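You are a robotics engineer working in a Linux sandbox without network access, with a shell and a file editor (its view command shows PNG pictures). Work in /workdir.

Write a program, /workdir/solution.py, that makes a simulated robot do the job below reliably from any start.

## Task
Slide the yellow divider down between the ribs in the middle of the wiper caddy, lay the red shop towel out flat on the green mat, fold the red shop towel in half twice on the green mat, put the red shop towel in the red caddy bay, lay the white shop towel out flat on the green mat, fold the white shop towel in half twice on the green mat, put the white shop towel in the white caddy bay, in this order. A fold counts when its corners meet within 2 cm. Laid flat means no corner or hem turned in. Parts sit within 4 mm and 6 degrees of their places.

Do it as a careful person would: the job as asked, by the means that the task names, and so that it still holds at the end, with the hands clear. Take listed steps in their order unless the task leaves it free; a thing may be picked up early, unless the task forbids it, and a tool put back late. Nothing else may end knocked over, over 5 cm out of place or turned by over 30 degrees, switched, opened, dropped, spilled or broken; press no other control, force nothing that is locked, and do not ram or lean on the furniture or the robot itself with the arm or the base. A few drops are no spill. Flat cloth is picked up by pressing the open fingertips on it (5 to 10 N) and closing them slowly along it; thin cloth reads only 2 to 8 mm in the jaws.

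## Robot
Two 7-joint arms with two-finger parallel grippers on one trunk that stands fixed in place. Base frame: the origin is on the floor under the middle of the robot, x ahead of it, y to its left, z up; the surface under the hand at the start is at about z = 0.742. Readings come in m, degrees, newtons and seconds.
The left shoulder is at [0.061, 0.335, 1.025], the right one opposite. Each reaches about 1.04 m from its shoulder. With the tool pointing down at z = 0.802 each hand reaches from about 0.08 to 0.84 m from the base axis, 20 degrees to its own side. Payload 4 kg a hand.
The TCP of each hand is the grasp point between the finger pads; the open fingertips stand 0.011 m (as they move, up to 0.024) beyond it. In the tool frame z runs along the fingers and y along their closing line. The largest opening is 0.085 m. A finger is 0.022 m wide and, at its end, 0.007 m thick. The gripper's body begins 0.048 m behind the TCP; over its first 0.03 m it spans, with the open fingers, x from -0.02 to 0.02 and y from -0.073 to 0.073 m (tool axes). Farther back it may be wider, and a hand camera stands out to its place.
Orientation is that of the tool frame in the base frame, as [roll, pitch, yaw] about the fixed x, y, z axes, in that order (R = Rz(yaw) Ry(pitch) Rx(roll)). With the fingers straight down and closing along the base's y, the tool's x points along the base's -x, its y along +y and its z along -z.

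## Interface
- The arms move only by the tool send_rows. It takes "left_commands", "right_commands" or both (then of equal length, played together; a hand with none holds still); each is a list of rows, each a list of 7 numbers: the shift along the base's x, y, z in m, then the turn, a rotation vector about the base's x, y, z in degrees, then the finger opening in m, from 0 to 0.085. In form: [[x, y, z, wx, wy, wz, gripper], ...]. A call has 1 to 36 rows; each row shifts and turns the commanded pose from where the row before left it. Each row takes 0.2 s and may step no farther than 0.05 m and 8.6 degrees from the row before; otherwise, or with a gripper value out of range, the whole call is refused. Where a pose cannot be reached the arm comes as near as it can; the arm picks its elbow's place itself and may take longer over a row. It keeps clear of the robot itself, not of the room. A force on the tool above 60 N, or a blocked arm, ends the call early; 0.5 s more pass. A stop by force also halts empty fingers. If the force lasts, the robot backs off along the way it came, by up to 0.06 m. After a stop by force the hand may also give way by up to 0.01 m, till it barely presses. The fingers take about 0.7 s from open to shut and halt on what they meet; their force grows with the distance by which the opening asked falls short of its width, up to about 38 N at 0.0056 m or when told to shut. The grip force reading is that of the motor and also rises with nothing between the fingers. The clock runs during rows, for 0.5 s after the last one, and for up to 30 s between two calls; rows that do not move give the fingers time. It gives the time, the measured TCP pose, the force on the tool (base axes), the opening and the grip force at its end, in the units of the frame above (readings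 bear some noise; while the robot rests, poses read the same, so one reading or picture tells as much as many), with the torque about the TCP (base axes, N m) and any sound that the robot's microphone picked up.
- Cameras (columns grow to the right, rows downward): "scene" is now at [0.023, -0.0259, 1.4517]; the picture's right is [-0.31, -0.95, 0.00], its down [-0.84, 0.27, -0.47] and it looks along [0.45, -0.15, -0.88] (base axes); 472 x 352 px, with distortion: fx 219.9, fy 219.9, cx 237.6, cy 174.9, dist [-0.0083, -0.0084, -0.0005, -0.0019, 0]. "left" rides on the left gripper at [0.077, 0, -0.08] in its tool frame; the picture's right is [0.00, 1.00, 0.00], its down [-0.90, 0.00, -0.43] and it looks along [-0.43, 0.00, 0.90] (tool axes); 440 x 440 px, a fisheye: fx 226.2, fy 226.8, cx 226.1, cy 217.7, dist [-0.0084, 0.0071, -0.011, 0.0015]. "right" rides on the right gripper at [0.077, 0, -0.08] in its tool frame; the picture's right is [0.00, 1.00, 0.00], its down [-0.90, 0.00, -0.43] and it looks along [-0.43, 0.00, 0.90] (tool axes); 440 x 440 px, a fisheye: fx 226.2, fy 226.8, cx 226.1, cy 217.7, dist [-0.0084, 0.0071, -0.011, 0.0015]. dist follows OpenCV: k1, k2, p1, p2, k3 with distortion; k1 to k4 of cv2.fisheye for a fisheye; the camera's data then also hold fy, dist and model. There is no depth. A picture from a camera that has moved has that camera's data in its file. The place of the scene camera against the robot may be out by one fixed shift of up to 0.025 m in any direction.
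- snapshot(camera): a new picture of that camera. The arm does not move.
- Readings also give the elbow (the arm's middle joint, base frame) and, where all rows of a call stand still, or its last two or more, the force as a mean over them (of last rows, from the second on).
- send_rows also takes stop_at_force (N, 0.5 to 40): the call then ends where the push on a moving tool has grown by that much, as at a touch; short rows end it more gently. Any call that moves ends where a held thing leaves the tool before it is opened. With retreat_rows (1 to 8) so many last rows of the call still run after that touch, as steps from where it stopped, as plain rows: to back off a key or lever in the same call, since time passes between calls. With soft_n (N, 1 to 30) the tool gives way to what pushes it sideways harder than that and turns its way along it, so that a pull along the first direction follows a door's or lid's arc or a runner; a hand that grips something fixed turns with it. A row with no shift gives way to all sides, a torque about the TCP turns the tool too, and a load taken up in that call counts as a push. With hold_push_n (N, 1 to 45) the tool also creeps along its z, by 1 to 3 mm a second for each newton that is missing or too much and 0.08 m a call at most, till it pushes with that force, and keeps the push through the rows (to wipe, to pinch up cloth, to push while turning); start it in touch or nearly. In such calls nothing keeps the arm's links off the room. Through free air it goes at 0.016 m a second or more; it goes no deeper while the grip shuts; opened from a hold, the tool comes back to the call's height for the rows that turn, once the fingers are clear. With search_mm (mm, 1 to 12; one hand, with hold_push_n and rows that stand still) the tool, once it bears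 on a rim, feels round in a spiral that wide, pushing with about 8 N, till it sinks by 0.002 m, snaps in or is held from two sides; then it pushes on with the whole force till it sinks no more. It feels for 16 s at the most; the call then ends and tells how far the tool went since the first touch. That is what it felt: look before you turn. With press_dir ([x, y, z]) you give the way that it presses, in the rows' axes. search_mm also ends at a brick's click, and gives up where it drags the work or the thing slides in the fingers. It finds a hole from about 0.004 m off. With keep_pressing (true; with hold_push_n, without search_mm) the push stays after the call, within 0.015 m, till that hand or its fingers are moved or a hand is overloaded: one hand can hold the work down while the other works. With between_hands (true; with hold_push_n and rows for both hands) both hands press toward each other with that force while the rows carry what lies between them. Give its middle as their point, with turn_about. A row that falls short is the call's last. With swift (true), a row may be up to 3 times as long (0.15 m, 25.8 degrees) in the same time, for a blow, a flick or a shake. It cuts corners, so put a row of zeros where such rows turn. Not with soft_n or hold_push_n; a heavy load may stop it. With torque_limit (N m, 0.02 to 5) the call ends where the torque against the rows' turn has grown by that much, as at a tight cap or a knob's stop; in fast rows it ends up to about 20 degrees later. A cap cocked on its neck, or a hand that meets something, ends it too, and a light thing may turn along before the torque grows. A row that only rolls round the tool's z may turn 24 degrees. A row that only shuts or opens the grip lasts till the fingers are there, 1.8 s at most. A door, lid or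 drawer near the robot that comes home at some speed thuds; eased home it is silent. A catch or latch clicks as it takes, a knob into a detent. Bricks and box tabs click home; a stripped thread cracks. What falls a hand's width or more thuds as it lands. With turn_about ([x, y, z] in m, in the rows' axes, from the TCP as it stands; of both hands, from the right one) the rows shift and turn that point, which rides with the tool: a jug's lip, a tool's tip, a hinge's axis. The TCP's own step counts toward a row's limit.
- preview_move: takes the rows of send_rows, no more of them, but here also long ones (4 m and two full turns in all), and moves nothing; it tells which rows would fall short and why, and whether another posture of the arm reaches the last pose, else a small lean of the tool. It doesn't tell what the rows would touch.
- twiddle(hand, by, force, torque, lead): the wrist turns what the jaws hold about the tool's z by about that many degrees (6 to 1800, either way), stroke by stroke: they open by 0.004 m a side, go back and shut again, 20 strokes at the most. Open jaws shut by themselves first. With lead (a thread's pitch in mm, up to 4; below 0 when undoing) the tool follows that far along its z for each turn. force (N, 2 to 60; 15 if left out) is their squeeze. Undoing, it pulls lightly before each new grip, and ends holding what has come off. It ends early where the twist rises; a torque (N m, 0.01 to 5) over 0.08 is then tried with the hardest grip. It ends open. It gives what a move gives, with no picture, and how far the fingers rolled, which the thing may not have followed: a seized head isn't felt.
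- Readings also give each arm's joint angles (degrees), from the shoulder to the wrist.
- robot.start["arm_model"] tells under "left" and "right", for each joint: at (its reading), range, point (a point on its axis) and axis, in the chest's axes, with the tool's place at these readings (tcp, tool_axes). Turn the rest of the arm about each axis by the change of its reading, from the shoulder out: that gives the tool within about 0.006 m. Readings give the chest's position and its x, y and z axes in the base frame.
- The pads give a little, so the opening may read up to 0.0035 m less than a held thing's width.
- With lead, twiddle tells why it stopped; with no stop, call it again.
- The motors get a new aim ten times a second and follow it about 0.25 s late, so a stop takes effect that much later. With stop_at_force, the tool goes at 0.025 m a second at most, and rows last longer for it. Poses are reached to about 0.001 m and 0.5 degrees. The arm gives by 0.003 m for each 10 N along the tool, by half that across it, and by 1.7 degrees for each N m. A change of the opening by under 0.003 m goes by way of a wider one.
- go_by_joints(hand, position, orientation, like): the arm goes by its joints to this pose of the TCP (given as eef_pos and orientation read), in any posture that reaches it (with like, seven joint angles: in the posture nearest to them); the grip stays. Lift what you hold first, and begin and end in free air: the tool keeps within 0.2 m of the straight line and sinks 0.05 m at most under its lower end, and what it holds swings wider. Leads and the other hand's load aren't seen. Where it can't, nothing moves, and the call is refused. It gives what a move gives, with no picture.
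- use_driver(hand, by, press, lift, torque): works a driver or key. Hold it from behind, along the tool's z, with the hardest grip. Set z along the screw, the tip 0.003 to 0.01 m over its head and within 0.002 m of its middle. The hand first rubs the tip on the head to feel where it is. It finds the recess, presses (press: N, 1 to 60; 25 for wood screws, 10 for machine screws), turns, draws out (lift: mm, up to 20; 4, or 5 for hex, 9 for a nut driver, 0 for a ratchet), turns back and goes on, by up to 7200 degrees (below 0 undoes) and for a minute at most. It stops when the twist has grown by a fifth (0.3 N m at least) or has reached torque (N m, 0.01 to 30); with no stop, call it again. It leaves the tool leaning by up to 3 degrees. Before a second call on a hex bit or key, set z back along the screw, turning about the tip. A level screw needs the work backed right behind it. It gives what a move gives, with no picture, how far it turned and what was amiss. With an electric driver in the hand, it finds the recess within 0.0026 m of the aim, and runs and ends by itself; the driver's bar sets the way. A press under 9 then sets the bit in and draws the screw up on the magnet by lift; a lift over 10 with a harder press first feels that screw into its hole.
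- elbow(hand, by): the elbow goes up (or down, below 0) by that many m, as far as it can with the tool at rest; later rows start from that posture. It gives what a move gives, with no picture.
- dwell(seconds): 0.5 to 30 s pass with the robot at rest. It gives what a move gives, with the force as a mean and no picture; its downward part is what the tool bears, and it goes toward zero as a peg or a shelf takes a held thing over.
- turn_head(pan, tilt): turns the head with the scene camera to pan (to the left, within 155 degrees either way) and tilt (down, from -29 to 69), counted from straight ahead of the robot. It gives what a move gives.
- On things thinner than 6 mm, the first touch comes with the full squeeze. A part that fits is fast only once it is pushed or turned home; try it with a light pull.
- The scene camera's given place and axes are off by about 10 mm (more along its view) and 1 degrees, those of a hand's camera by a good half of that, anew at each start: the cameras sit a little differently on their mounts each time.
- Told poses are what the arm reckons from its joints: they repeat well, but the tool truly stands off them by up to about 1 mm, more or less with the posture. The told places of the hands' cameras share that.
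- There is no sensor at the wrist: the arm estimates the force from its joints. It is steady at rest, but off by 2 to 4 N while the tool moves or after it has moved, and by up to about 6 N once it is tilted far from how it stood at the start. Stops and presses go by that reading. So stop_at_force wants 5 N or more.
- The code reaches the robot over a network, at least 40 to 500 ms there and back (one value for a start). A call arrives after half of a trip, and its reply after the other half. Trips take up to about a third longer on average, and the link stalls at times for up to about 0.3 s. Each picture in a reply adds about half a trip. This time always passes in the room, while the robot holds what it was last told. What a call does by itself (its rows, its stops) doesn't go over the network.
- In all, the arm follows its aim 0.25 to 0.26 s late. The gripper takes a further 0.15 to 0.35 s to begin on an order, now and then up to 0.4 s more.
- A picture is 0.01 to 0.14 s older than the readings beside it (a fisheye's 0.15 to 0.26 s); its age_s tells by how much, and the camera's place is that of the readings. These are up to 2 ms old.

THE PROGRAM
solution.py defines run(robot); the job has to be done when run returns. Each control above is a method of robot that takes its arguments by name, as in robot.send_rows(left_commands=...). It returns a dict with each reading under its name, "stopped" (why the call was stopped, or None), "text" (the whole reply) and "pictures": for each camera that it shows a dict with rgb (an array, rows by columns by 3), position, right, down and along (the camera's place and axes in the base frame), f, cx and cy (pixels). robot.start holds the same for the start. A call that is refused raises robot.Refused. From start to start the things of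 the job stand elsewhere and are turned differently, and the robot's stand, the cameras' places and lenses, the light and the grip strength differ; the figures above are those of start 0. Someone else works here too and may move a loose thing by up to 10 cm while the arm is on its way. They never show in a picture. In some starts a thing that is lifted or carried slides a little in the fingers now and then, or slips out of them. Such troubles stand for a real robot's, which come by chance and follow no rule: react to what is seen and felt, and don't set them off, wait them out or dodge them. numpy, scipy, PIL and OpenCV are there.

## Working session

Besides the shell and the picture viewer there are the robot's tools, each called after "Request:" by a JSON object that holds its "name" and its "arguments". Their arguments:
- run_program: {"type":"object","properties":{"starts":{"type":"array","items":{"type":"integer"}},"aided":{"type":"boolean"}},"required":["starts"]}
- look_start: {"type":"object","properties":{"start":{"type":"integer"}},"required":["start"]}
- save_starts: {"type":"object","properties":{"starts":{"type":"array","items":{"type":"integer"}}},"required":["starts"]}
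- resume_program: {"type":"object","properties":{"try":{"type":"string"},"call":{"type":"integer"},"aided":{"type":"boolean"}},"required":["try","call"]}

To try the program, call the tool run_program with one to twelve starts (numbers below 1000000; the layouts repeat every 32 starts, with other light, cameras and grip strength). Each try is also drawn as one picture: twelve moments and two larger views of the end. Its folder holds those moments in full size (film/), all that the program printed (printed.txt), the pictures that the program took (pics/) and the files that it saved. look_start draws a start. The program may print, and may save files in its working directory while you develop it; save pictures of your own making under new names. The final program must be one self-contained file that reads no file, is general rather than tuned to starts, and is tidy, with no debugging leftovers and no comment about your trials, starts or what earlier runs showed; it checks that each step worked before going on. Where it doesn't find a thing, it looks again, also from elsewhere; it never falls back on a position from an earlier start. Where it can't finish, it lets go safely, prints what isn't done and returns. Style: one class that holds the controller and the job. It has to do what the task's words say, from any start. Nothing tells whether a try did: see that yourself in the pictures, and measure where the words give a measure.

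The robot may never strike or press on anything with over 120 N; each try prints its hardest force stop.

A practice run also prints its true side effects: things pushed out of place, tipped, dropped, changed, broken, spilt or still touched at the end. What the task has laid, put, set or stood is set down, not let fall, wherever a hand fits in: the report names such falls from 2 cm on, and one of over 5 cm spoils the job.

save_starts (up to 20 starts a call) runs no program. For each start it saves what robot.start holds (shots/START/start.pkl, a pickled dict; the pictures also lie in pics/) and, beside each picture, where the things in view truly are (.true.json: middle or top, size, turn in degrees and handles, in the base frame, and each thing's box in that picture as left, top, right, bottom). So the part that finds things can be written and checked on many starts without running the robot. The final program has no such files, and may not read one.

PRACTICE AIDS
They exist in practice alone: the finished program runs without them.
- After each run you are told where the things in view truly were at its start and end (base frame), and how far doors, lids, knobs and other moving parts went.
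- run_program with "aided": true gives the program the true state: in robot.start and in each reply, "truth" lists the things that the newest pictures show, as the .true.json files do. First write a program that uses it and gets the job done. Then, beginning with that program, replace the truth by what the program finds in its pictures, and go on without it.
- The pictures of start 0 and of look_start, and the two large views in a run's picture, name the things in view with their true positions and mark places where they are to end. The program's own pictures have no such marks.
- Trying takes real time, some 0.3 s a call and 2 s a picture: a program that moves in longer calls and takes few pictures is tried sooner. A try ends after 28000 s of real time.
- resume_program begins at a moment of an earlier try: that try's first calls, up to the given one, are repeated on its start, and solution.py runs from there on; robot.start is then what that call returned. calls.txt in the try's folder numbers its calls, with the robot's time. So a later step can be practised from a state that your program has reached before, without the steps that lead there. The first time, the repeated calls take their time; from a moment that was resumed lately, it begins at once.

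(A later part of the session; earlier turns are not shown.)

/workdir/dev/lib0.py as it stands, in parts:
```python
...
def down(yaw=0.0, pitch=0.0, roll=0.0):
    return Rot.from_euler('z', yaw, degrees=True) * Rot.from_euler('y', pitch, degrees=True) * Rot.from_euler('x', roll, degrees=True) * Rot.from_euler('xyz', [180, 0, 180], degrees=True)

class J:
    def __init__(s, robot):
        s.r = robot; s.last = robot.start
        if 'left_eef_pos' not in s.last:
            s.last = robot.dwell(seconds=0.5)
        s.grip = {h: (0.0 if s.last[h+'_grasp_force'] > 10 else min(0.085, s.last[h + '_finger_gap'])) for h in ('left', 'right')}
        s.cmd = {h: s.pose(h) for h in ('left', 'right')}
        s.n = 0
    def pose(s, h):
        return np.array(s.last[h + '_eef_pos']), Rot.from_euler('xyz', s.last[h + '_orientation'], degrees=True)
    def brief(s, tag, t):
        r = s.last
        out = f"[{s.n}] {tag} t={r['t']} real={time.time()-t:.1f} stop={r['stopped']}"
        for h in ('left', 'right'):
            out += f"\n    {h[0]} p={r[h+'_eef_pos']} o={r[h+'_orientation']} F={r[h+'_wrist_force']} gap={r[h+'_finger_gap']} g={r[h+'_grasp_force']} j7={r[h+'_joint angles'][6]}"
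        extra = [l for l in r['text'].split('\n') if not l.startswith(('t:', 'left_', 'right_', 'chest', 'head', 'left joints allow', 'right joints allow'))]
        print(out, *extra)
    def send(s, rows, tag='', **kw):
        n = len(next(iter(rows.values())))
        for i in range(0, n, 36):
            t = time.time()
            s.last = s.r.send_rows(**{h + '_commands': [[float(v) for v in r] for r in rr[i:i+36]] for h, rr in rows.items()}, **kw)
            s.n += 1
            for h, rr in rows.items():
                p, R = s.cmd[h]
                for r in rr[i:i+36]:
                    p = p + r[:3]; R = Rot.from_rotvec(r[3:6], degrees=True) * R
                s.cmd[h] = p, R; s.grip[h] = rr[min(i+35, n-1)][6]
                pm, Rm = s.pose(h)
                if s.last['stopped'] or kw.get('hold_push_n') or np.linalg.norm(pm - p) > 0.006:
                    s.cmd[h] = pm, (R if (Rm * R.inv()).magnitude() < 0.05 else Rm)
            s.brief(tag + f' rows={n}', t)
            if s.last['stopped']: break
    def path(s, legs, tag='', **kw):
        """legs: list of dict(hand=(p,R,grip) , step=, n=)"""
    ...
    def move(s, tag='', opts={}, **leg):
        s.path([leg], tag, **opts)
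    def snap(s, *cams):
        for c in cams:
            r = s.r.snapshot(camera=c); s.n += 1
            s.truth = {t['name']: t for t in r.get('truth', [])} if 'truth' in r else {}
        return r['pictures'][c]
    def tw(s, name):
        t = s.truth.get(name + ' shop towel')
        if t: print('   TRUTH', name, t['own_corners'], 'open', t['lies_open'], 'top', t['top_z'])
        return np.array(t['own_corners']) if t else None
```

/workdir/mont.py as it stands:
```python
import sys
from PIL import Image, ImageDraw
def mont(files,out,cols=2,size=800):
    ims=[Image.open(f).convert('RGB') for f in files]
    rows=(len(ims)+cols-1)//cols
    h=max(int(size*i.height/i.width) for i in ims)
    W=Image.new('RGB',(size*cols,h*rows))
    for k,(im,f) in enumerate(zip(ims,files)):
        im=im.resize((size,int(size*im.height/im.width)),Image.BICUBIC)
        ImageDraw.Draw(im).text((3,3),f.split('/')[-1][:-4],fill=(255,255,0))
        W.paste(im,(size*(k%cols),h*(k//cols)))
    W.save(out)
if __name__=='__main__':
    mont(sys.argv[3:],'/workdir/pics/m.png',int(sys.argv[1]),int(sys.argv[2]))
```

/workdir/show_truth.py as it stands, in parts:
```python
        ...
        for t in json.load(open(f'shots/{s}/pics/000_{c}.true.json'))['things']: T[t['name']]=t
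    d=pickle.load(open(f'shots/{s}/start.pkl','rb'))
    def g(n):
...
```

Request:
{"name": "run_program", "arguments": {"starts": [1,5], "aided": true}}

```text
start 1: the program ran to its end; ended at 15 s after 8 calls; force stops 0; side effects: none; picture: runs/006_start1/film.png
truly, at the start (base frame, m): yellow divider middle [0.764, -0.128, 0.774], turned -91.0 degrees; red shop towel middle [0.404, 0.232, 0.754], its own corners [[0.333, 0.3, 0.747], [0.352, 0.215, 0.766], [0.497, 0.167, 0.741], [0.465, 0.313, 0.741]], 27% lying open; green mat top [0.483, -0.09, 0.742], turned -90.0 degrees; red caddy bay top [0.62, -0.425, 0.744], turned -90.0 degrees; white shop towel middle [0.653, 0.291, 0.751], its own corners [[0.562, 0.201, 0.741], [0.713, 0.191, 0.741], [0.751, 0.347, 0.741], [0.627, 0.369, 0.76]], 33% lying open; white caddy bay top [0.42, -0.425, 0.744], turned -90.0 degrees; wiper caddy middle [0.52, -0.425, 0.762], turned -90.0 degrees; divider rest middle [0.764, -0.128, 0.751], turned -91.0 degrees
truly, at the end (base frame, m): yellow divider middle [0.764, -0.128, 0.774], turned -91.0 degrees; red shop towel middle [0.472, -0.028, 0.756], its own corners [[0.364, 0.027, 0.755], [0.455, -0.05, 0.784], [0.583, -0.039, 0.746], [0.525, 0.099, 0.747]], 35% lying open; green mat top [0.483, -0.09, 0.742], turned -90.0 degrees; red caddy bay top [0.62, -0.425, 0.744], turned -90.0 degrees; white shop towel middle [0.653, 0.291, 0.751], its own corners [[0.562, 0.201, 0.741], [0.713, 0.191, 0.741], [0.751, 0.347, 0.741], [0.627, 0.369, 0.76]], 33% lying open; white caddy bay top [0.42, -0.425, 0.744], turned -90.0 degrees; wiper caddy middle [0.52, -0.425, 0.762], turned -90.0 degrees; divider rest middle [0.764, -0.128, 0.751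], turned -91.0 degrees
   TRUTH red [[0.333, 0.3, 0.747], [0.352, 0.215, 0.766], [0.497, 0.167, 0.741], [0.465, 0.313, 0.741]] open 0.27 top 0.783
[2] above rows=6 t=2.0 real=1.6 stop=None
    l p=[0.4034, 0.1823, 0.8306] o=[180.0, -0.1, 180.0] F=[0.4, -0.2, 0.9] gap=0.0604 g=0.1 j7=138.0
    r p=[0.5025, -0.2066, 1.0548] o=[179.9, 0.0, -179.9] F=[0.3, -0.1, 1.4] gap=0.0851 g=0.0 j7=145.6
[3] down rows=3 t=3.4 real=2.3 stop=None
    l p=[0.4033, 0.1822, 0.7703] o=[180.0, 0.0, 180.0] F=[0.5, -0.3, 3.1] gap=0.0604 g=0.1 j7=134.4
    r p=[0.5025, -0.2066, 1.0548] o=[179.9, 0.0, -179.9] F=[1.2, -0.1, 0.5] gap=0.0851 g=0.2 j7=145.6
[4] close rows=9 t=8.3 real=16.9 stop=None
    l p=[0.4048, 0.1815, 0.7669] o=[179.7, 0.3, 179.7] F=[-1.1, 0.0, 10.4] gap=0.0059 g=25.9 j7=133.7
    r p=[0.5024, -0.2067, 1.0549] o=[179.9, 0.0, -179.9] F=[2.0, 0.9, 0.3] gap=0.0851 g=0.0 j7=145.6
[5] drag rows=23 t=11.3 real=14.5 stop=None
    l p=[0.4522, -0.112, 0.7815] o=[180.0, 0.0, -179.9] F=[-0.3, -0.9, 0.1] gap=0.0036 g=43.6 j7=119.0
    r p=[0.5026, -0.2068, 1.0548] o=[179.9, 0.0, -179.9] F=[0.4, 0.8, 1.2] gap=0.0851 g=0.1 j7=145.6 left hand out of reach, approached as far as the arm can: row 12 (row 12: the arm would meet the other arm; short by 0.028 m and 0.0 degrees)
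   TRUTH red [[0.369, 0.02, 0.761], [0.409, -0.079, 0.769], [0.565, -0.11, 0.743], [0.525, 0.09, 0.747]] open 0.37 top 0.789
[7] go rows=10 t=14.3 real=9.8 stop=None
    l p=[0.5331, 0.261, 0.95] o=[-179.9, -0.1, 180.0] F=[0.2, -0.6, -0.9] gap=0.0604 g=0.1 j7=160.7
    r p=[0.5026, -0.2066, 1.0548] o=[179.9, 0.0, -179.9] F=[-1.0, 0.9, 0.2] gap=0.0851 g=0.1 j7=145.6

start 5: the program ran to its end; ended at 14 s after 8 calls; force stops 0; side effects: none; picture: runs/006_start5/film.png
truly, at the start (base frame, m): yellow divider middle [0.79, -0.019, 0.774], turned -86.0 degrees; red shop towel middle [0.454, 0.328, 0.754], its own corners [[0.39, 0.403, 0.747], [0.4, 0.315, 0.767], [0.539, 0.252, 0.741], [0.523, 0.401, 0.741]], 27% lying open; green mat top [0.533, -0.04, 0.742], turned -90.0 degrees; red caddy bay top [0.67, -0.375, 0.744], turned -90.0 degrees; white shop towel middle [0.745, 0.324, 0.751], its own corners [[0.643, 0.249, 0.741], [0.788, 0.216, 0.741], [0.852, 0.365, 0.741], [0.729, 0.408, 0.76]], 33% lying open; white caddy bay top [0.47, -0.375, 0.744], turned -90.0 degrees; wiper caddy middle [0.57, -0.375, 0.762], turned -90.0 degrees; divider rest middle [0.79, -0.019, 0.751], turned -86.0 degrees
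truly, at the end (base frame, m): yellow divider middle [0.79, -0.019, 0.774], turned -86.0 degrees; red shop towel middle [0.502, 0.019, 0.758], its own corners [[0.402, 0.072, 0.759], [0.451, -0.015, 0.757], [0.58, -0.007, 0.743], [0.551, 0.153, 0.747]], 34% lying open; green mat top [0.533, -0.04, 0.742], turned -90.0 degrees; red caddy bay top [0.67, -0.375, 0.744], turned -90.0 degrees; white shop towel middle [0.745, 0.324, 0.751], its own corners [[0.643, 0.249, 0.741], [0.788, 0.216, 0.741], [0.852, 0.365, 0.741], [0.729, 0.408, 0.76]], 33% lying open; white caddy bay top [0.47, -0.375, 0.744], turned -90.0 degrees; wiper caddy middle [0.57, -0.375, 0.762], turned -90.0 degrees; divider rest middle [0.79, -0.019, 0.751], turned -86.0 degrees
   TRUTH red [[0.39, 0.403, 0.747], [0.4, 0.315, 0.767], [0.539, 0.252, 0.741], [0.523, 0.401, 0.741]] open 0.27 top 0.783
[2] above rows=5 t=1.7 real=1.4 stop=None
    l p=[0.4538, 0.2778, 0.8296] o=[180.0, -0.1, -180.0] F=[0.1, 0.9, -0.3] gap=0.0605 g=0.0 j7=136.6
    r p=[0.5148, -0.1764, 1.0284] o=[180.0, 0.0, 179.9] F=[0.9, 0.6, -0.4] gap=0.0853 g=0.1 j7=143.1
[3] down rows=3 t=2.9 real=2.0 stop=None
    l p=[0.4533, 0.2781, 0.7701] o=[179.9, -0.1, -180.0] F=[0.3, -1.0, -0.5] gap=0.0605 g=0.1 j7=130.3
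    r p=[0.5147, -0.1765, 1.0284] o=[180.0, 0.0, 179.9] F=[0.7, 0.7, 0.2] gap=0.0853 g=0.2 j7=143.1
[4] close rows=9 t=8.0 real=14.1 stop=None
    l p=[0.4553, 0.2779, 0.7652] o=[-179.9, 0.2, 179.8] F=[1.2, 1.8, 8.7] gap=0.0037 g=27.3 j7=130.0
    r p=[0.5146, -0.1765, 1.0284] o=[180.0, 0.0, 179.9] F=[1.5, -0.1, 0.7] gap=0.0853 g=0.1 j7=143.1
[5] drag rows=25 t=11.4 real=13.5 stop=None
    l p=[0.5028, -0.06, 0.7815] o=[-180.0, 0.2, 179.8] F=[-0.6, 0.2, -0.9] gap=0.0037 g=27.6 j7=114.3
    r p=[0.5147, -0.1765, 1.0284] o=[180.0, 0.0, 179.9] F=[0.0, -0.8, 0.3] gap=0.0853 g=0.1 j7=143.1 left hand out of reach, approached as far as the arm can: row 14 (row 14: the arm would meet the other arm; short by 0.029 m and 0.0 degrees)
   TRUTH red [[0.404, 0.068, 0.761], [0.439, -0.026, 0.764], [0.576, -0.004, 0.743], [0.551, 0.153, 0.747]] open 0.39 top 0.786
[7] go rows=10 t=14.1 real=5.6 stop=None
    l p=[0.582, 0.3104, 0.949] o=[-179.8, 0.0, -179.9] F=[1.2, 0.5, -0.7] gap=0.0605 g=0.1 j7=154.5
    r p=[0.5146, -0.1765, 1.0285] o=[180.0, 0.0, 179.9] F=[-0.3, -0.5, 1.3] gap=0.0853 g=0.2 j7=143.1
```

```bash
cd /workdir; python3 - <<'E'
s=open('dev/lib0.py').read()
s=s.replace("if s.last['stopped']: break","if s.last['stopped'] or 'out of reach' in s.last['text']: break")
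s=s.replace("print(out, *extra)","print(out, *extra) if (extra or s.verbose) else print(out.split('\\n')[0])")
s=s.replace("class J:\n","class J:\n    verbose = False\n")
s+='''
    def yawto(s, h, yaw, pitch=0):
        return down(yaw, pitch)

def pinch(j, goals, gap=0.04, push=7):
    j.move('above', **{h: (np.r_[p[:2], 0.82], R, gap) for h, (p, R) in goals.items()})
    j.move('down', **{h: (np.r_[p[:2], 0.769],) for h, (p, R) in goals.items()}, step=0.025)
    j.verbose = True
    j.path([{**{h: (None,) for h in goals}, 'n': 2}, {**{h: (None, None, 0.0) for h in goals}, 'n': 6, 'ramp': True}], 'close', hold_push_n=push)
    j.verbose = False
'''
open('dev/lib0.py','w').write(s)
E
cat > dev/e3.py <<'E'
def look(j, m, name):
    j.move('look', left=([m[0] + 0.075, m[1] + 0.02, 0.96], down(0), 0.085), right=([m[0] - 0.05, m[1] - 0.33, 1.0], down(0), 0.085))
    j.snap('left'); return j.tw(name)

def spread(j, m, pl, pr, width):
    pinch(j, dict(left=(pl, down(0)), right=(pr, down(0))), gap=0.035)
    x0 = m[0] - 0.17
    j.path([dict(left=(np.r_[pl[:2], 0.85],), right=(np.r_[pr[:2], 0.85],), step=0.03),
            dict(left=([x0, m[1] + width / 2, 1.09],), right=([x0, m[1] - width / 2, 1.09],), step=0.04), dict(left=(None,), n=2)], 'lift')
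    j.verbose = True; j.move('wait', left=(None,), right=(None,), n=2); j.verbose = False
    j.snap('left', 'scene'); j.tw('red')
    x1 = m[0] + 0.14
    j.path([dict(left=([x0 + 0.05, m[1] + width / 2, 1.0],), right=([x0 + 0.05, m[1] - width / 2, 1.0],), step=0.03),
            dict(left=([x1 - 0.08, m[1] + width / 2, 0.80],), right=([x1 - 0.08, m[1] - width / 2, 0.80],), step=0.03),
            dict(left=([x1, m[1] + width / 2, 0.772],), right=([x1, m[1] - width / 2, 0.772],), step=0.02)], 'lay')
    j.snap('scene'); j.tw('red')
    j.path([dict(left=(None, None, 0.04), right=(None, None, 0.04), n=4),
            dict(left=([x1, m[1] + width / 2, 0.86],), right=([x1, m[1] - width / 2, 0.86],), step=0.03)], 'release')

def run(robot):
    j = J(robot)
    T = {t['name']: t for t in robot.start['truth']}
    m = np.array(T['green mat']['top']); ctr = np.array(T['red shop towel']['centre'])
    j.move('park', right=([m[0] - 0.05, m[1] - 0.36, 1.0],))
    p = ctr + [0, 0, 0]
    pinch(j, dict(left=(p, down(0))), gap=0.06)
    j.path([dict(left=(np.r_[p[:2], 0.785],), step=0.02), dict(left=([m[0] - 0.02, m[1] - 0.02, 0.785],), step=0.04), dict(left=([m[0] - 0.02, m[1] - 0.02, 0.772],)),
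            dict(left=(None, None, 0.06), n=4), dict(left=([m[0] - 0.02, m[1] - 0.02, 0.86],))], 'drag')
    c = look(j, m, 'red')
    ctr = c.mean(0)
    def inset(p, d=0.012):
        v = ctr - p; v[2] = 0
        return p + d * v / np.linalg.norm(v)
    mid = (c[0] + c[1]) / 2
    print('dist', np.linalg.norm(c[0] - c[1]))
    spread(j, m, inset(c[0]), inset(c[1]), 0.25) if np.linalg.norm(c[0] - c[1]) > 0.13 else spread(j, m, inset(c[3]), inset(c[2]), 0.25)
    c = look(j, m, 'red')
    ctr = c.mean(0)
    near = sorted(sorted(c, key=lambda p: p[0])[:2], key=lambda p: -p[1])
    spread(j, m, inset(near[0]), inset(near[1]), 0.26)
    c = look(j, m, 'red')
E
cat dev/lib0.py dev/e3.py > solution.py
```

```text
(no output)
```

Request:
{"name": "run_program", "arguments": {"starts": [1], "aided": true}}

```text
start 1: the program ran to its end; ended at 72 s after 31 calls; force stops 0; side effects: none; picture: runs/007_start1/film.png
truly, at the start (base frame, m): yellow divider middle [0.764, -0.128, 0.774], turned -91.0 degrees; red shop towel middle [0.404, 0.232, 0.754], its own corners [[0.333, 0.3, 0.747], [0.352, 0.215, 0.766], [0.497, 0.167, 0.741], [0.465, 0.313, 0.741]], 27% lying open; green mat top [0.483, -0.09, 0.742], turned -90.0 degrees; red caddy bay top [0.62, -0.425, 0.744], turned -90.0 degrees; white shop towel middle [0.653, 0.291, 0.751], its own corners [[0.562, 0.201, 0.741], [0.713, 0.191, 0.741], [0.751, 0.347, 0.741], [0.627, 0.369, 0.76]], 33% lying open; white caddy bay top [0.42, -0.425, 0.744], turned -90.0 degrees; wiper caddy middle [0.52, -0.425, 0.762], turned -90.0 degrees; divider rest middle [0.764, -0.128, 0.751], turned -91.0 degrees
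truly, at the end (base frame, m): yellow divider middle [0.764, -0.128, 0.774], turned -91.0 degrees; red shop towel middle [0.526, -0.086, 0.744], its own corners [[0.602, 0.049, 0.747], [0.604, -0.218, 0.746], [0.378, -0.227, 0.743], [0.398, 0.064, 0.743]], 86% lying open; green mat top [0.483, -0.09, 0.742], turned -90.0 degrees; red caddy bay top [0.62, -0.425, 0.744], turned -90.0 degrees; white shop towel middle [0.653, 0.291, 0.751], its own corners [[0.562, 0.201, 0.741], [0.713, 0.191, 0.741], [0.751, 0.347, 0.741], [0.627, 0.369, 0.76]], 33% lying open; white caddy bay top [0.42, -0.425, 0.744], turned -90.0 degrees; wiper caddy middle [0.52, -0.425, 0.762], turned -90.0 degrees; divider rest middle [0.764, -0.128, 0.751], turned -91.0 degrees
7 t=16.4 real=16.9 stop=None
[6] look rows=4 t=17.8 real=1.1 stop=None
   TRUTH red [[0.415, 0.008, 0.751], [0.43, -0.118, 0.754], [0.584, -0.157, 0.743], [0.522, -0.023, 0.743]] open 0.33 top 0.776
dist 0.12692517480783708
[8] above rows=8 t=21.0 real=2.1 stop=None
[9] down rows=3 t=22.9 real=4.3 stop=None
[10] close rows=8 t=27.2 real=13.9 stop=None
    l p=[0.5151, -0.033, 0.7683] o=[179.9, 0.1, 179.7] F=[-0.2, -1.3, 7.2] gap=0.002 g=39.6 j7=129.3
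    r p=[0.576, -0.1489, 0.767] o=[-179.9, 0.2, 180.0] F=[-0.4, -1.0, 7.9] gap=0.0017 g=44.0 j7=126.0
[11] lift rows=15 t=31.1 real=13.8 stop=None
[12] wait rows=2 t=32.2 real=2.9 stop=None
    l p=[0.3101, 0.0272, 1.0896] o=[-178.8, 0.0, 179.4] F=[-0.1, -18.8, 0.5] gap=0.002 g=40.6 j7=124.8
    r p=[0.3111, -0.2077, 1.0874] o=[179.0, 0.3, 179.9] F=[1.7, 18.9, 0.6] gap=0.0017 g=43.5 j7=140.2
   TRUTH red [[0.3, 0.064, 0.834], [0.264, -0.206, 0.821], [0.323, -0.207, 1.067], [0.318, 0.043, 1.054]] open 0.16 top 1.082
[15] lay rows=18 t=36.8 real=14.7 stop=None
   TRUTH red [[0.355, 0.07, 0.743], [0.346, -0.215, 0.749], [0.634, -0.207, 0.754], [0.63, 0.044, 0.743]] open 0.9 top 0.77
[17] release rows=7 t=40.6 real=6.0 stop=None
[18] look rows=7 t=43.4 real=2.3 stop=None
   TRUTH red [[0.355, 0.07, 0.743], [0.346, -0.215, 0.749], [0.632, -0.209, 0.752], [0.629, 0.054, 0.745]] open 0.91 top 0.765
[20] above rows=7 t=46.4 real=2.0 stop=None
[21] down rows=3 t=47.6 real=1.2 stop=None
[22] close rows=8 t=56.7 real=20.9 stop=None
    l p=[0.3641, 0.0546, 0.7674] o=[-179.1, 0.4, 179.5] F=[-1.4, -7.4, 8.1] gap=0.0063 g=7.9 j7=118.1
    r p=[0.3559, -0.2012, 0.7673] o=[179.3, 0.4, -179.5] F=[-0.2, 7.3, 5.7] gap=0.0063 g=4.6 j7=101.2
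[23] lift rows=12 t=59.8 real=10.4 stop=None
[24] wait rows=2 t=60.8 real=3.1 stop=None
    l p=[0.3112, 0.0418, 1.0863] o=[-179.1, 0.1, 179.4] F=[1.4, -8.9, -0.5] gap=0.0063 g=8.3 j7=125.8
    r p=[0.3125, -0.2211, 1.0885] o=[179.1, 0.2, -179.7] F=[-0.3, 8.7, 0.0] gap=0.0069 g=7.2 j7=141.4
   TRUTH red [[0.298, 0.03, 1.055], [0.302, -0.223, 1.063], [0.343, -0.228, 0.803], [0.332, 0.058, 0.816]] open 0.13 top 1.076
[27] lay rows=18 t=65.4 real=14.1 stop=None
   TRUTH red [[0.6, 0.03, 0.743], [0.608, -0.222, 0.752], [0.378, -0.228, 0.743], [0.397, 0.064, 0.743]] open 0.85 top 0.76
[29] release rows=7 t=69.4 real=9.2 stop=None
[30] look rows=7 t=72.2 real=2.3 stop=None
   TRUTH red [[0.602, 0.049, 0.747], [0.604, -0.218, 0.746], [0.378, -0.227, 0.743], [0.398, 0.064, 0.743]] open 0.86 top 0.758
```

```bash
cd /workdir/runs/007_start1/pics;  python3 ../../../mont.py 3 520 $(ls *.png | tail -n +4)
```

```text
(no output)
```

View /workdir/pics/m.png

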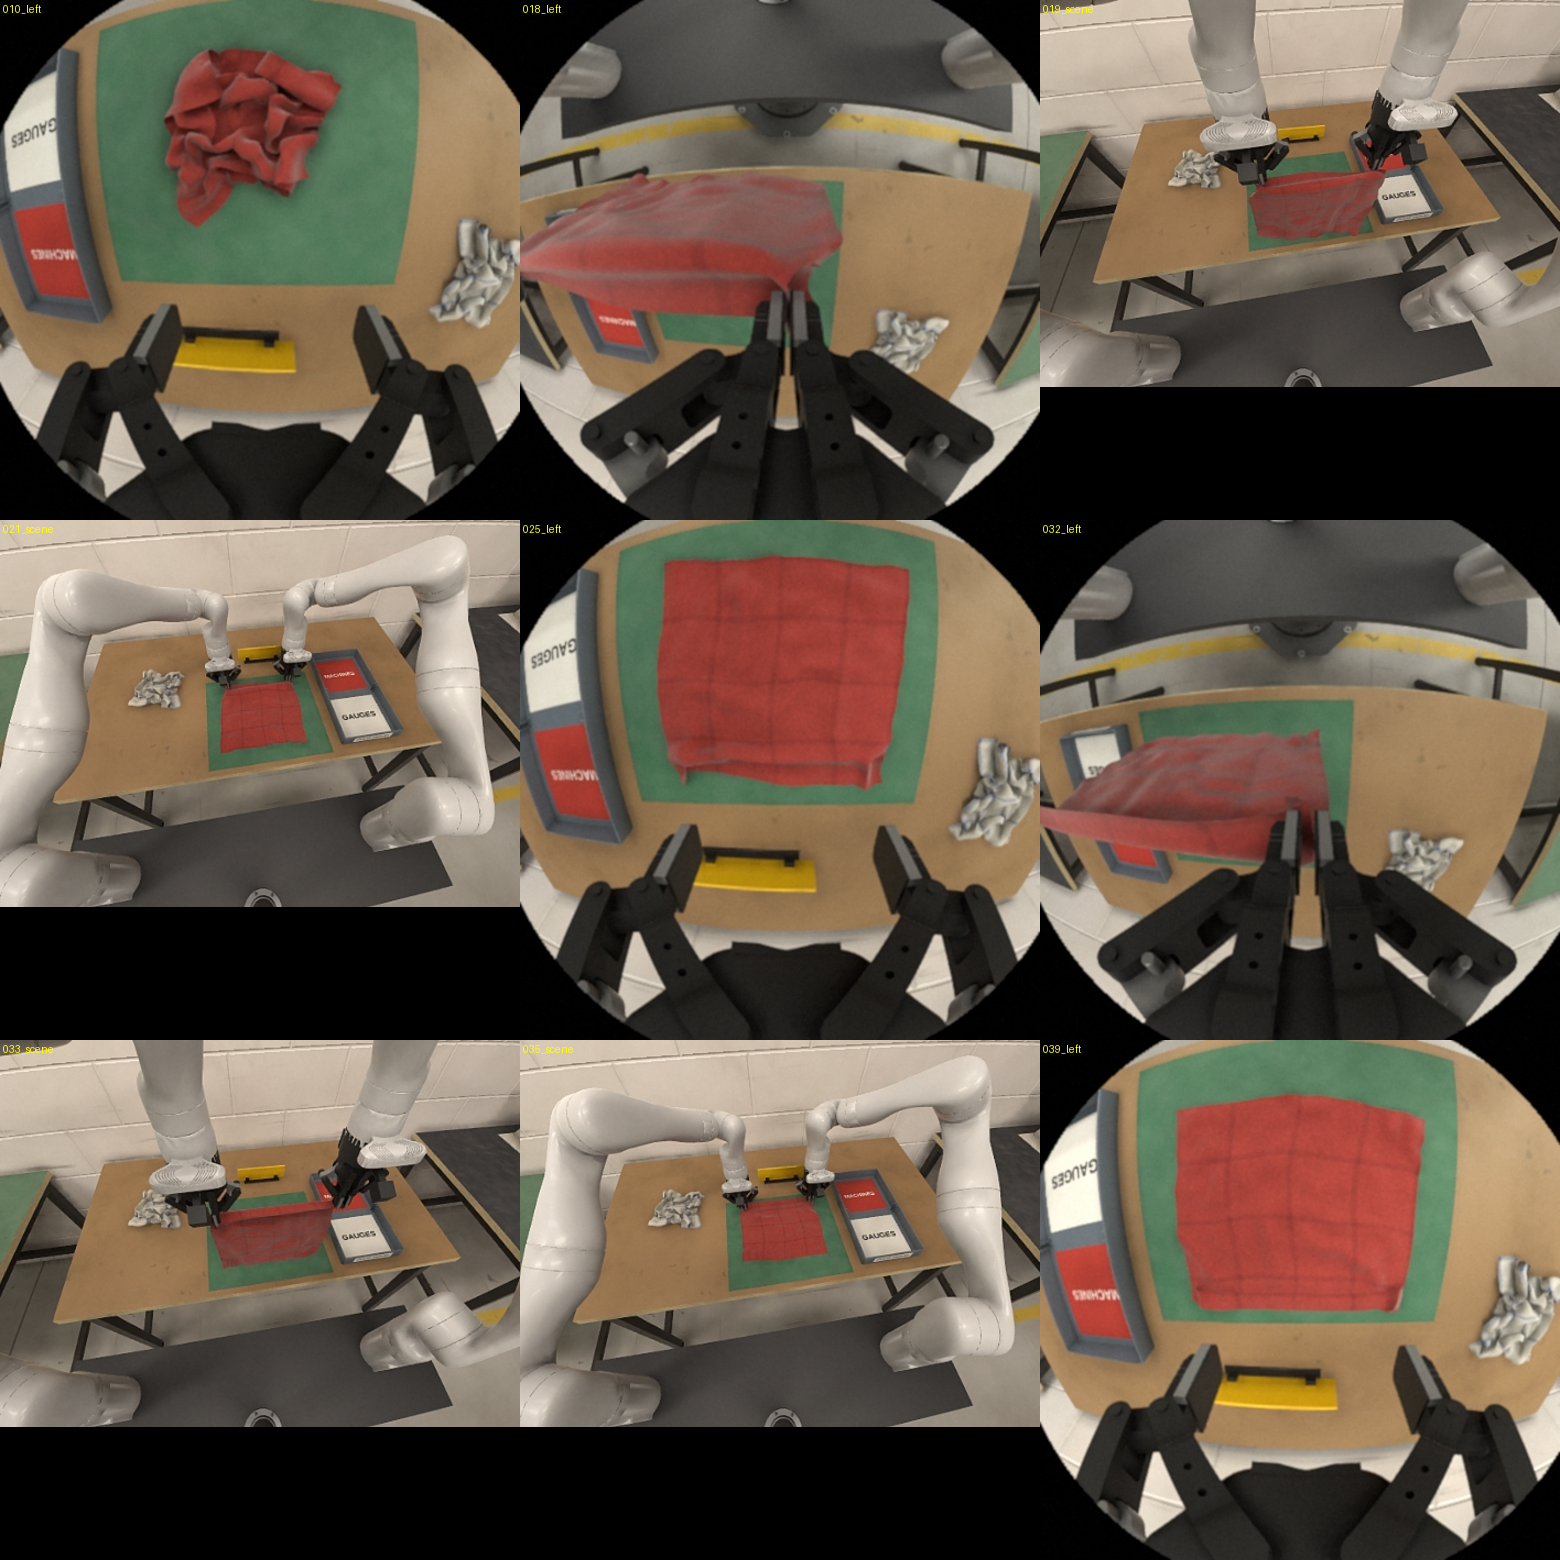

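```bash
cd /workdir; sed -n 15,22p runs/007_start1/calls.txt; cat > dev/e4.py <<'E'
def run(robot):
    j = J(robot)
    j.snap('left'); c = j.tw('red')
    near = sorted(sorted(c, key=lambda p: p[0])[:2], key=lambda p: -p[1])
    L, R = near
    for y in (90, 180, 270):
        j.move('turn', left=([L[0] + 0.05, L[1] + 0.03, 0.92], down(y), 0.04), right=([R[0] + 0.05, R[1] - 0.03, 0.92], down(-y), 0.04))
    goals = dict(left=(L + [0.0, -0.014, 0], down(270)), right=(R + [0.010, 0.014, 0], down(-270)))
    j.move('above', **{h: (np.r_[p[:2], 0.80], R, 0.04) for h, (p, R) in goals.items()})
    j.move('down', **{h: (np.r_[p[:2], 0.769],) for h, (p, R) in goals.items()}, step=0.025)
    j.snap('left', 'right')
    j.verbose = True
    j.path([{**{h: (None,) for h in goals}, 'n': 2}, {**{h: (None, None, 0.0) for h in goals}, 'n': 6, 'ramp': True}], 'close', hold_push_n=7)
    j.snap('left', 'right'); j.tw('red')
    j.move('up', **{h: (np.r_[p[:2], 0.81] + [0.02, 0, 0], None, 0.0) for h, (p, R) in goals.items()}, step=0.02)
    j.snap('left', 'right'); j.tw('red')
    j.move('down', **{h: (np.r_[p[:2], 0.772],) for h, (p, R) in goals.items()}, step=0.02)
    j.move('open', **{h: (None, None, 0.03) for h, (p, R) in goals.items()}, n=4)
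    j.snap('left', 'right'); j.tw('red')
    j.move('up', **{h: (np.r_[p[:2], 0.81],) for h, (p, R) in goals.items()}, step=0.02)
    j.snap('left', 'right'); j.tw('red')
E
cat dev/lib0.py dev/e4.py > solution.py
```

```text
15 36.8 s send_rows
16 36.9 s snapshot
17 40.6 s send_rows
18 43.4 s send_rows
19 43.5 s snapshot
20 46.4 s send_rows
21 47.6 s send_rows
22 56.7 s send_rows
```

Request:
{"name": "resume_program", "arguments": {"try": "007_start1", "call": 19, "aided": true}}

```text
start 1: the program ran to its end; ended at 67 s after 21 calls; force stops 0; side effects: none; picture: runs/008_start1/film.png
truly, at the start (base frame, m): yellow divider middle [0.764, -0.128, 0.774], turned -91.0 degrees; red shop towel middle [0.404, 0.232, 0.754], its own corners [[0.333, 0.3, 0.747], [0.352, 0.215, 0.766], [0.497, 0.167, 0.741], [0.465, 0.313, 0.741]], 27% lying open; green mat top [0.483, -0.09, 0.742], turned -90.0 degrees; red caddy bay top [0.62, -0.425, 0.744], turned -90.0 degrees; white shop towel middle [0.653, 0.291, 0.751], its own corners [[0.562, 0.201, 0.741], [0.713, 0.191, 0.741], [0.751, 0.347, 0.741], [0.627, 0.369, 0.76]], 33% lying open; white caddy bay top [0.42, -0.425, 0.744], turned -90.0 degrees; wiper caddy middle [0.52, -0.425, 0.762], turned -90.0 degrees; divider rest middle [0.764, -0.128, 0.751], turned -91.0 degrees
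truly, at the end (base frame, m): yellow divider middle [0.764, -0.128, 0.774], turned -91.0 degrees; red shop towel middle [0.485, -0.085, 0.744], its own corners [[0.346, 0.069, 0.743], [0.34, -0.214, 0.746], [0.621, -0.235, 0.744], [0.628, 0.052, 0.747]], 96% lying open; green mat top [0.483, -0.09, 0.742], turned -90.0 degrees; red caddy bay top [0.62, -0.425, 0.744], turned -90.0 degrees; white shop towel middle [0.653, 0.291, 0.751], its own corners [[0.562, 0.201, 0.741], [0.713, 0.191, 0.741], [0.751, 0.347, 0.741], [0.627, 0.369, 0.76]], 33% lying open; white caddy bay top [0.42, -0.425, 0.744], turned -90.0 degrees; wiper caddy middle [0.52, -0.425, 0.762], turned -90.0 degrees; divider rest middle [0.764, -0.128, 0.751], turned -91.0 degrees
   TRUTH red [[0.355, 0.07, 0.743], [0.346, -0.215, 0.749], [0.632, -0.209, 0.752], [0.629, 0.054, 0.745]] open 0.91 top 0.765
[2] turn rows=11 t=47.4 real=2.2 stop=None
[3] turn rows=11 t=50.2 real=2.6 stop=None
[4] turn rows=11 t=53.0 real=2.9 stop=None
[5] above rows=4 t=54.5 real=1.2 stop=None
[6] down rows=2 t=55.5 real=1.3 stop=None
[9] close rows=8 t=60.1 real=13.5 stop=None
    l p=[0.356, 0.0543, 0.7669] o=[179.6, 0.2, 90.0] F=[1.2, -0.8, 5.8] gap=0.0 g=35.5 j7=-98.2
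    r p=[0.356, -0.201, 0.7673] o=[180.0, -0.3, -90.3] F=[0.2, -1.8, 8.0] gap=0.0017 g=43.3 j7=-117.9
   TRUTH red [[0.354, 0.068, 0.742], [0.356, -0.215, 0.743], [0.622, -0.233, 0.746], [0.629, 0.052, 0.747]] open 0.95 top 0.756
[12] up rows=3 t=61.7 real=4.5 stop=None
    l p=[0.3736, 0.0571, 0.8074] o=[179.7, 0.1, 90.0] F=[-1.0, -0.3, 1.5] gap=0.0 g=35.5 j7=-101.0
    r p=[0.3745, -0.2014, 0.8072] o=[179.7, -0.3, -90.2] F=[-0.2, 1.0, -0.1] gap=0.0017 g=44.3 j7=-115.5
   TRUTH red [[0.345, 0.067, 0.743], [0.375, -0.215, 0.783], [0.622, -0.235, 0.745], [0.628, 0.052, 0.747]] open 0.92 top 0.797
[15] down rows=3 t=63.3 real=3.9 stop=None
    l p=[0.3536, 0.0571, 0.7683] o=[179.7, 0.0, 89.9] F=[0.5, 0.5, 0.4] gap=0.0 g=35.6 j7=-98.4
    r p=[0.3547, -0.2016, 0.7693] o=[179.8, -0.3, -90.2] F=[-0.1, 0.5, 2.2] gap=0.0017 g=43.4 j7=-116.8
[16] open rows=4 t=65.3 real=4.0 stop=None
    l p=[0.3537, 0.0574, 0.7682] o=[179.7, 0.0, 90.0] F=[0.6, 0.3, -0.1] gap=0.03 g=0.0 j7=-98.3
    r p=[0.3545, -0.2017, 0.7694] o=[179.7, -0.3, -90.2] F=[-0.1, 0.9, 1.6] gap=0.0297 g=0.1 j7=-116.8
   TRUTH red [[0.346, 0.069, 0.743], [0.34, -0.214, 0.746], [0.621, -0.235, 0.744], [0.628, 0.052, 0.747]] open 0.96 top 0.756
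[19] up rows=2 t=66.8 real=1.9 stop=None
    l p=[0.3541, 0.0575, 0.8073] o=[179.7, 0.1, 89.9] F=[0.5, 0.4, -0.2] gap=0.03 g=0.0 j7=-102.1
    r p=[0.3542, -0.2014, 0.8078] o=[179.8, -0.3, -90.2] F=[1.4, 0.7, 0.4] gap=0.0297 g=0.1 j7=-116.1
   TRUTH red [[0.346, 0.069, 0.743], [0.34, -0.214, 0.746], [0.621, -0.235, 0.744], [0.628, 0.052, 0.747]] open 0.96 top 0.756
```

```bash
cd /workdir; cat > crop.py <<'E'
import sys,glob,os
from PIL import Image, ImageDraw
# usage: crop.py rundir cols size x0 y0 x1 y1 [names...]
d=sys.argv[1]; cols=int(sys.argv[2]); size=int(sys.argv[3]); box=tuple(map(int,sys.argv[4:8]))
fs=[f'{d}/pics/{n}.png' for n in sys.argv[8:]] or [f for f in sorted(glob.glob(d+'/pics/*.png')) if 'scene' not in f and '000_' not in f]
h=int(size*(box[3]-box[1])/(box[2]-box[0]))
W=Image.new('RGB',(size*cols,h*((len(fs)+cols-1)//cols)))
for k,f in enumerate(fs):
    im=Image.open(f).convert('RGB').crop(box).resize((size,h),Image.BICUBIC)
    ImageDraw.Draw(im).text((3,3),os.path.basename(f)[:-4],fill=(255,255,0))
    W.paste(im,(size*(k%cols),h*(k//cols)))
W.save('/workdir/pics/m.png')
E
ls -d runs/*; python3 crop.py $(ls -d runs/* | tail -1) 4 400 126 150 326 350
```

```text
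runs/002_start1
runs/004_start0
runs/005_start0
runs/006_start1
runs/006_start5
runs/007_start1
runs/008_start1
```

View /workdir/pics/m.png

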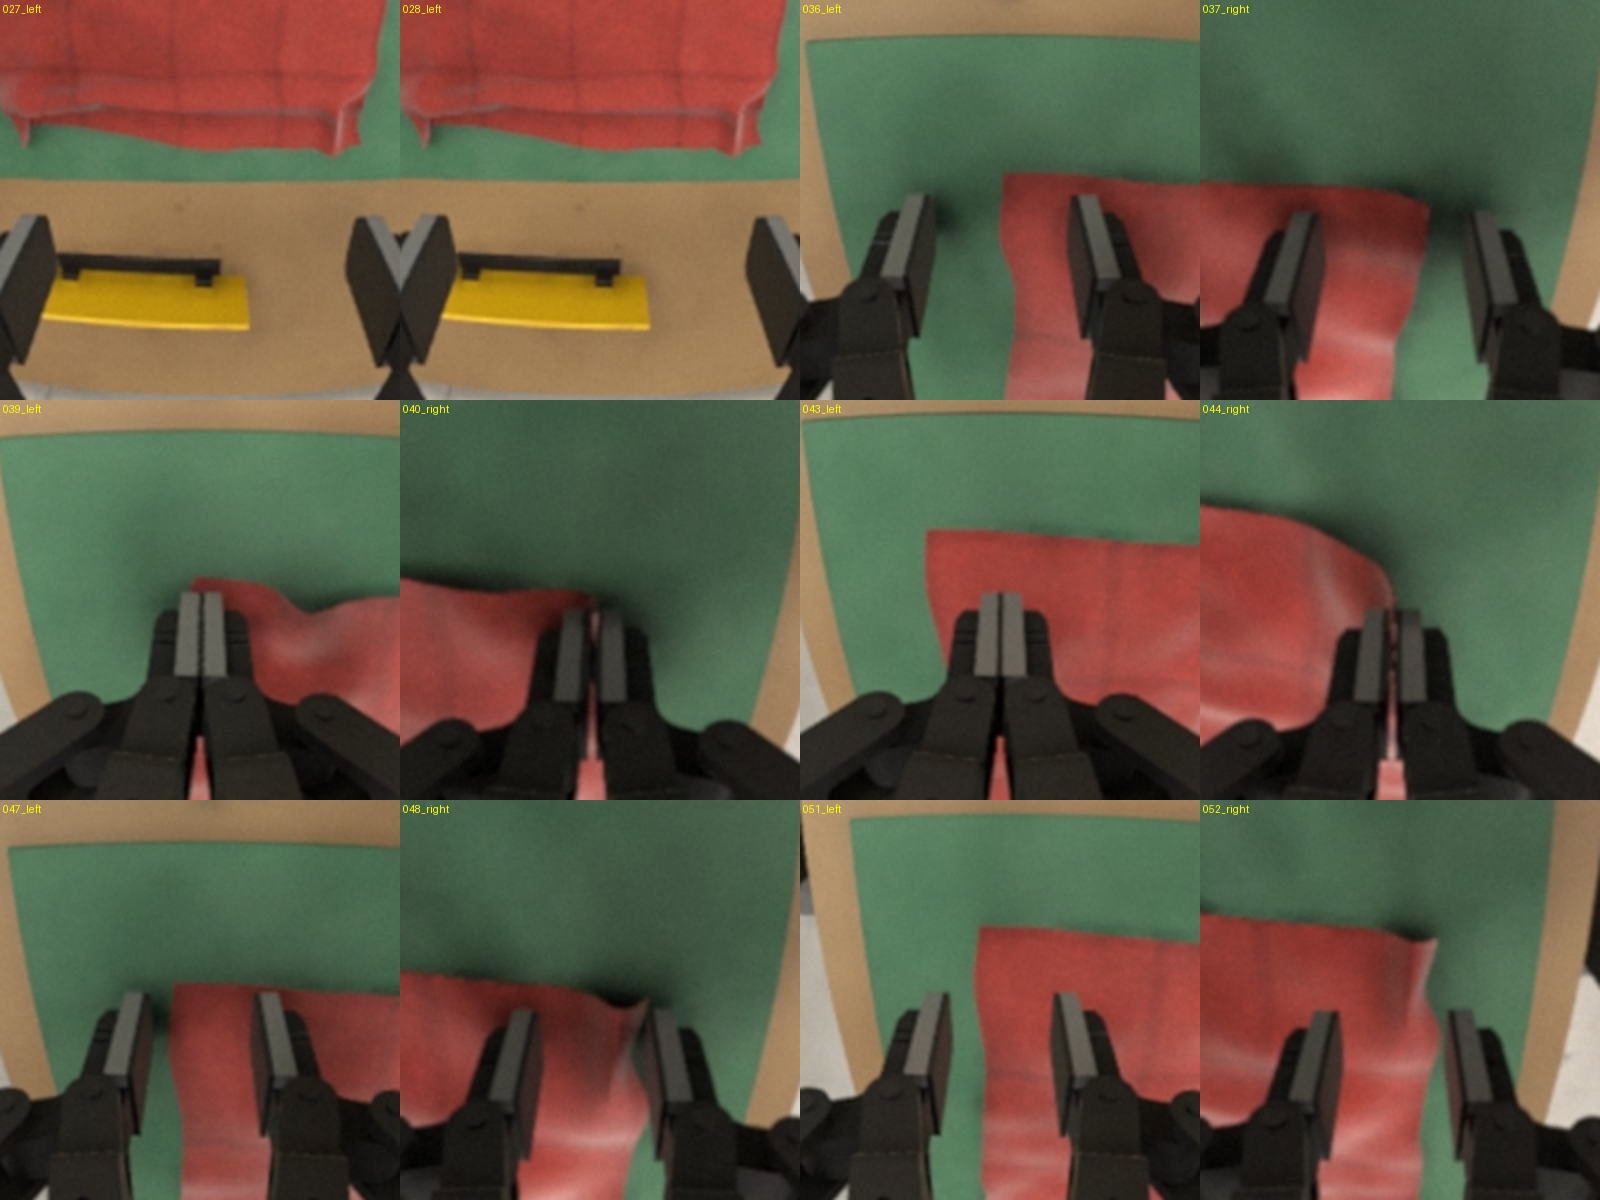

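```bash
cd /workdir; python3 - <<'E'
import pickle
tab={}
for s in range(32):
    d=pickle.load(open(f'shots/{s}/start.pkl','rb'))
    tab[s]=d['left_eef_pos']
open('dev/which.py','w').write('STARTS = '+repr(tab)+'''
def which(robot):
    p = np.array(robot.start['left_eef_pos'])
    return min(STARTS, key=lambda k: np.linalg.norm(p - STARTS[k]))
''')
E
cat > dev/e5.py <<'E'
def tilt(R, pitch):
    return Rot.from_euler('y', -pitch, degrees=True) * R

LO, RO = down(270), down(-270)

def look(j, m, name):
    j.move('look', left=([m[0] + 0.0, m[1] - 0.02, 0.97], LO, 0.085), right=([m[0] - 0.05, m[1] - 0.30, 1.0], RO, 0.085))
    j.snap('left'); return j.tw(name)

def both(pl, pr, Rl=None, Rr=None, g=None, **kw):
    return dict(left=(pl, Rl, g), right=(pr, Rr, g), **kw)

def run(robot):
    j = J(robot)
    k = which(robot)
    name, pitch, pitch2 = {0: ('red', 35, 35), 1: ('red', 0, 0), 5: ('red', 50, 50), 9: ('white', 35, 35), 13: ('white', 0, 0), 17: ('white', 50, 50)}[k]
    print('variant', name, pitch, pitch2)
    T = {t['name']: t for t in robot.start['truth']}
    m = np.array(T['green mat']['top']); ctr = np.array(T[name + ' shop towel']['centre'])
    j.path([dict(left=([ctr[0], ctr[1], 0.95], down(y)), right=([m[0] - 0.05, m[1] - 0.36, 1.0], down(-y))) for y in (90, 180, 270)], 'turn')
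    pinch(j, dict(left=(ctr, LO)), gap=0.06)
    j.path([dict(left=(np.r_[ctr[:2], 0.785],), step=0.02), dict(left=([ctr[0] - 0.03 * (name == 'white'), m[1] + 0.2, 0.785],), step=0.04), dict(left=([m[0] - 0.02, m[1] - 0.02, 0.785],), step=0.04), dict(left=([m[0] - 0.02, m[1] - 0.02, 0.772],)),
            dict(left=(None, None, 0.06), n=4), dict(left=([m[0] - 0.02, m[1] - 0.02, 0.86],))], 'drag')
    c = look(j, m, name)
    # first pass: far corners, laid away
    far = sorted(sorted(c, key=lambda p: -p[0])[:2], key=lambda p: -p[1])
    pinch(j, dict(left=(far[0] + [-0.014, -0.008, 0], LO), right=(far[1] + [-0.014, 0.008, 0], RO)), gap=0.045)
    w = 0.125; x0 = m[0] - 0.19; x1 = m[0] + 0.11
    P = lambda x, z: ([x, m[1] + w, z], [x, m[1] - w, z])
    j.path([both(*P(m[0], 0.90), step=0.03), both(*P(x0, 1.09), step=0.04), both(None, None, n=2)], 'lift')
    j.verbose = True; j.move('wait', left=(None,), right=(None,), n=2); j.verbose = False
    j.path([both(*P(x0 + 0.05, 1.0), step=0.03), both(*P(x1 - 0.08, 0.80), step=0.03), both(*P(x1, 0.770), step=0.02), both(None, None, g=0.04, n=4), both(*P(x1, 0.85), step=0.03)], 'lay')
    c = look(j, m, name)
    # second pass: near corners, laid toward
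    near = sorted(sorted(c, key=lambda p: p[0])[:2], key=lambda p: -p[1])
    pinch(j, dict(left=(near[0] + [0.014, -0.014, 0], LO), right=(near[1] + [0.014, 0.014, 0], RO)), gap=0.045)
    w = 0.128; x0 = m[0] + 0.16; x1 = m[0] - 0.14
    j.path([both(*P(m[0] - 0.05, 0.93), step=0.04), both(*P(x0, 1.09), tilt(LO, 25), tilt(RO, 25), step=0.04), both(None, None, n=2)], 'lift')
    j.verbose = True; j.move('wait', left=(None,), right=(None,), n=2); j.verbose = False
    def zend(p): return 0.742 + 0.028 * np.cos(np.radians(p)) + 0.012 * np.sin(np.radians(p))
    def xend(x, p): return x - 0.022 * np.sin(np.radians(p))
    j.path([both(*P(x0 - 0.05, 1.0), step=0.03), both(*P(x1 + 0.08, 0.80), tilt(LO, pitch), tilt(RO, pitch), step=0.03), both(*P(xend(x1, pitch), zend(pitch)), step=0.02),
            both(*P(xend(x1, pitch), zend(pitch) + 0.006), g=0.02, n=3), both(*P(xend(x1, pitch) - 0.04, zend(pitch) + 0.008), step=0.015), both(*P(x1 - 0.05, 0.85), step=0.03)], 'lay')
    c = look(j, m, name)
    # fold 1
    far = sorted(sorted(c, key=lambda p: -p[0])[:2], key=lambda p: -p[1])
    near = sorted(sorted(c, key=lambda p: p[0])[:2], key=lambda p: -p[1])
    a = [far[0] + [-0.014, -0.014, 0], far[1] + [-0.014, 0.014, 0]]
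    b = [near[0] + [0.016, -0.014, 0], near[1] + [0.016, 0.014, 0]]
    pinch(j, dict(left=(a[0], LO), right=(a[1], RO)), gap=0.045)
    legs = []
    for s in np.linspace(0, 1, 13)[1:]:
        u = (1 - np.cos(np.pi * s)) / 2; pp = pitch * s
        q = [np.r_[xend(a[i][0] + (b[i][0] - a[i][0]) * u, pp), a[i][1] + (b[i][1] - a[i][1]) * u, zend(pp) + 0.004 + 0.10 * np.sin(np.pi * s)] for i in (0, 1)]
        legs.append(both(*q, tilt(LO, pp), tilt(RO, pp), step=0.03))
    j.path(legs, 'fold')
    j.snap('left', 'right'); j.tw(name)
    j.path([both(q[0] + [0, 0, 0.004], q[1] + [0, 0, 0.004], g=0.02, n=3), both(q[0] + [-0.04, 0, 0.006], q[1] + [-0.04, 0, 0.006], step=0.015), both(q[0] + [-0.05, 0, 0.08], q[1] + [-0.05, 0, 0.08], step=0.03)], 'release')
    c = look(j, m, name)
    # fold 2: left end over to the right, one hand
    Lc = sorted(c, key=lambda p: -p[1])
    yl = (Lc[0][1] + Lc[1][1]) / 2; yr = (Lc[2][1] + Lc[3][1]) / 2
    xl = (Lc[0][0] + Lc[1][0]) / 2 + 0.072; xr = (Lc[2][0] + Lc[3][0]) / 2 + 0.072
    j.move('turn', left=([xl, yl, 0.9], down(180)))
    a = np.array([xl, yl - 0.020]); b = np.array([xr, yr + 0.018])
    pinch(j, dict(left=(a, down(180))), gap=0.055)
    legs = []
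    for s in np.linspace(0, 1, 13)[1:]:
        u = (1 - np.cos(np.pi * s)) / 2; pp = -pitch2 * s * 0
        q = np.r_[a + (b - a) * u, zend(pp) + 0.008 + 0.10 * np.sin(np.pi * s)]
        legs.append(dict(left=(q,), step=0.03))
    j.path(legs[:6], 'fold'); j.snap('left', 'scene'); j.tw(name)
    j.path(legs[6:], 'fold'); j.snap('left'); j.tw(name)
    j.path([dict(left=(q + [0, 0, 0.004], None, 0.02), n=3), dict(left=(q + [0, -0.04, 0.006],), step=0.015), dict(left=(q + [0, -0.04, 0.08],), step=0.03)], 'release')
    c = look(j, m, name)
E
cat dev/lib0.py dev/which.py dev/e5.py > solution.py
```

```text
(no output)
```

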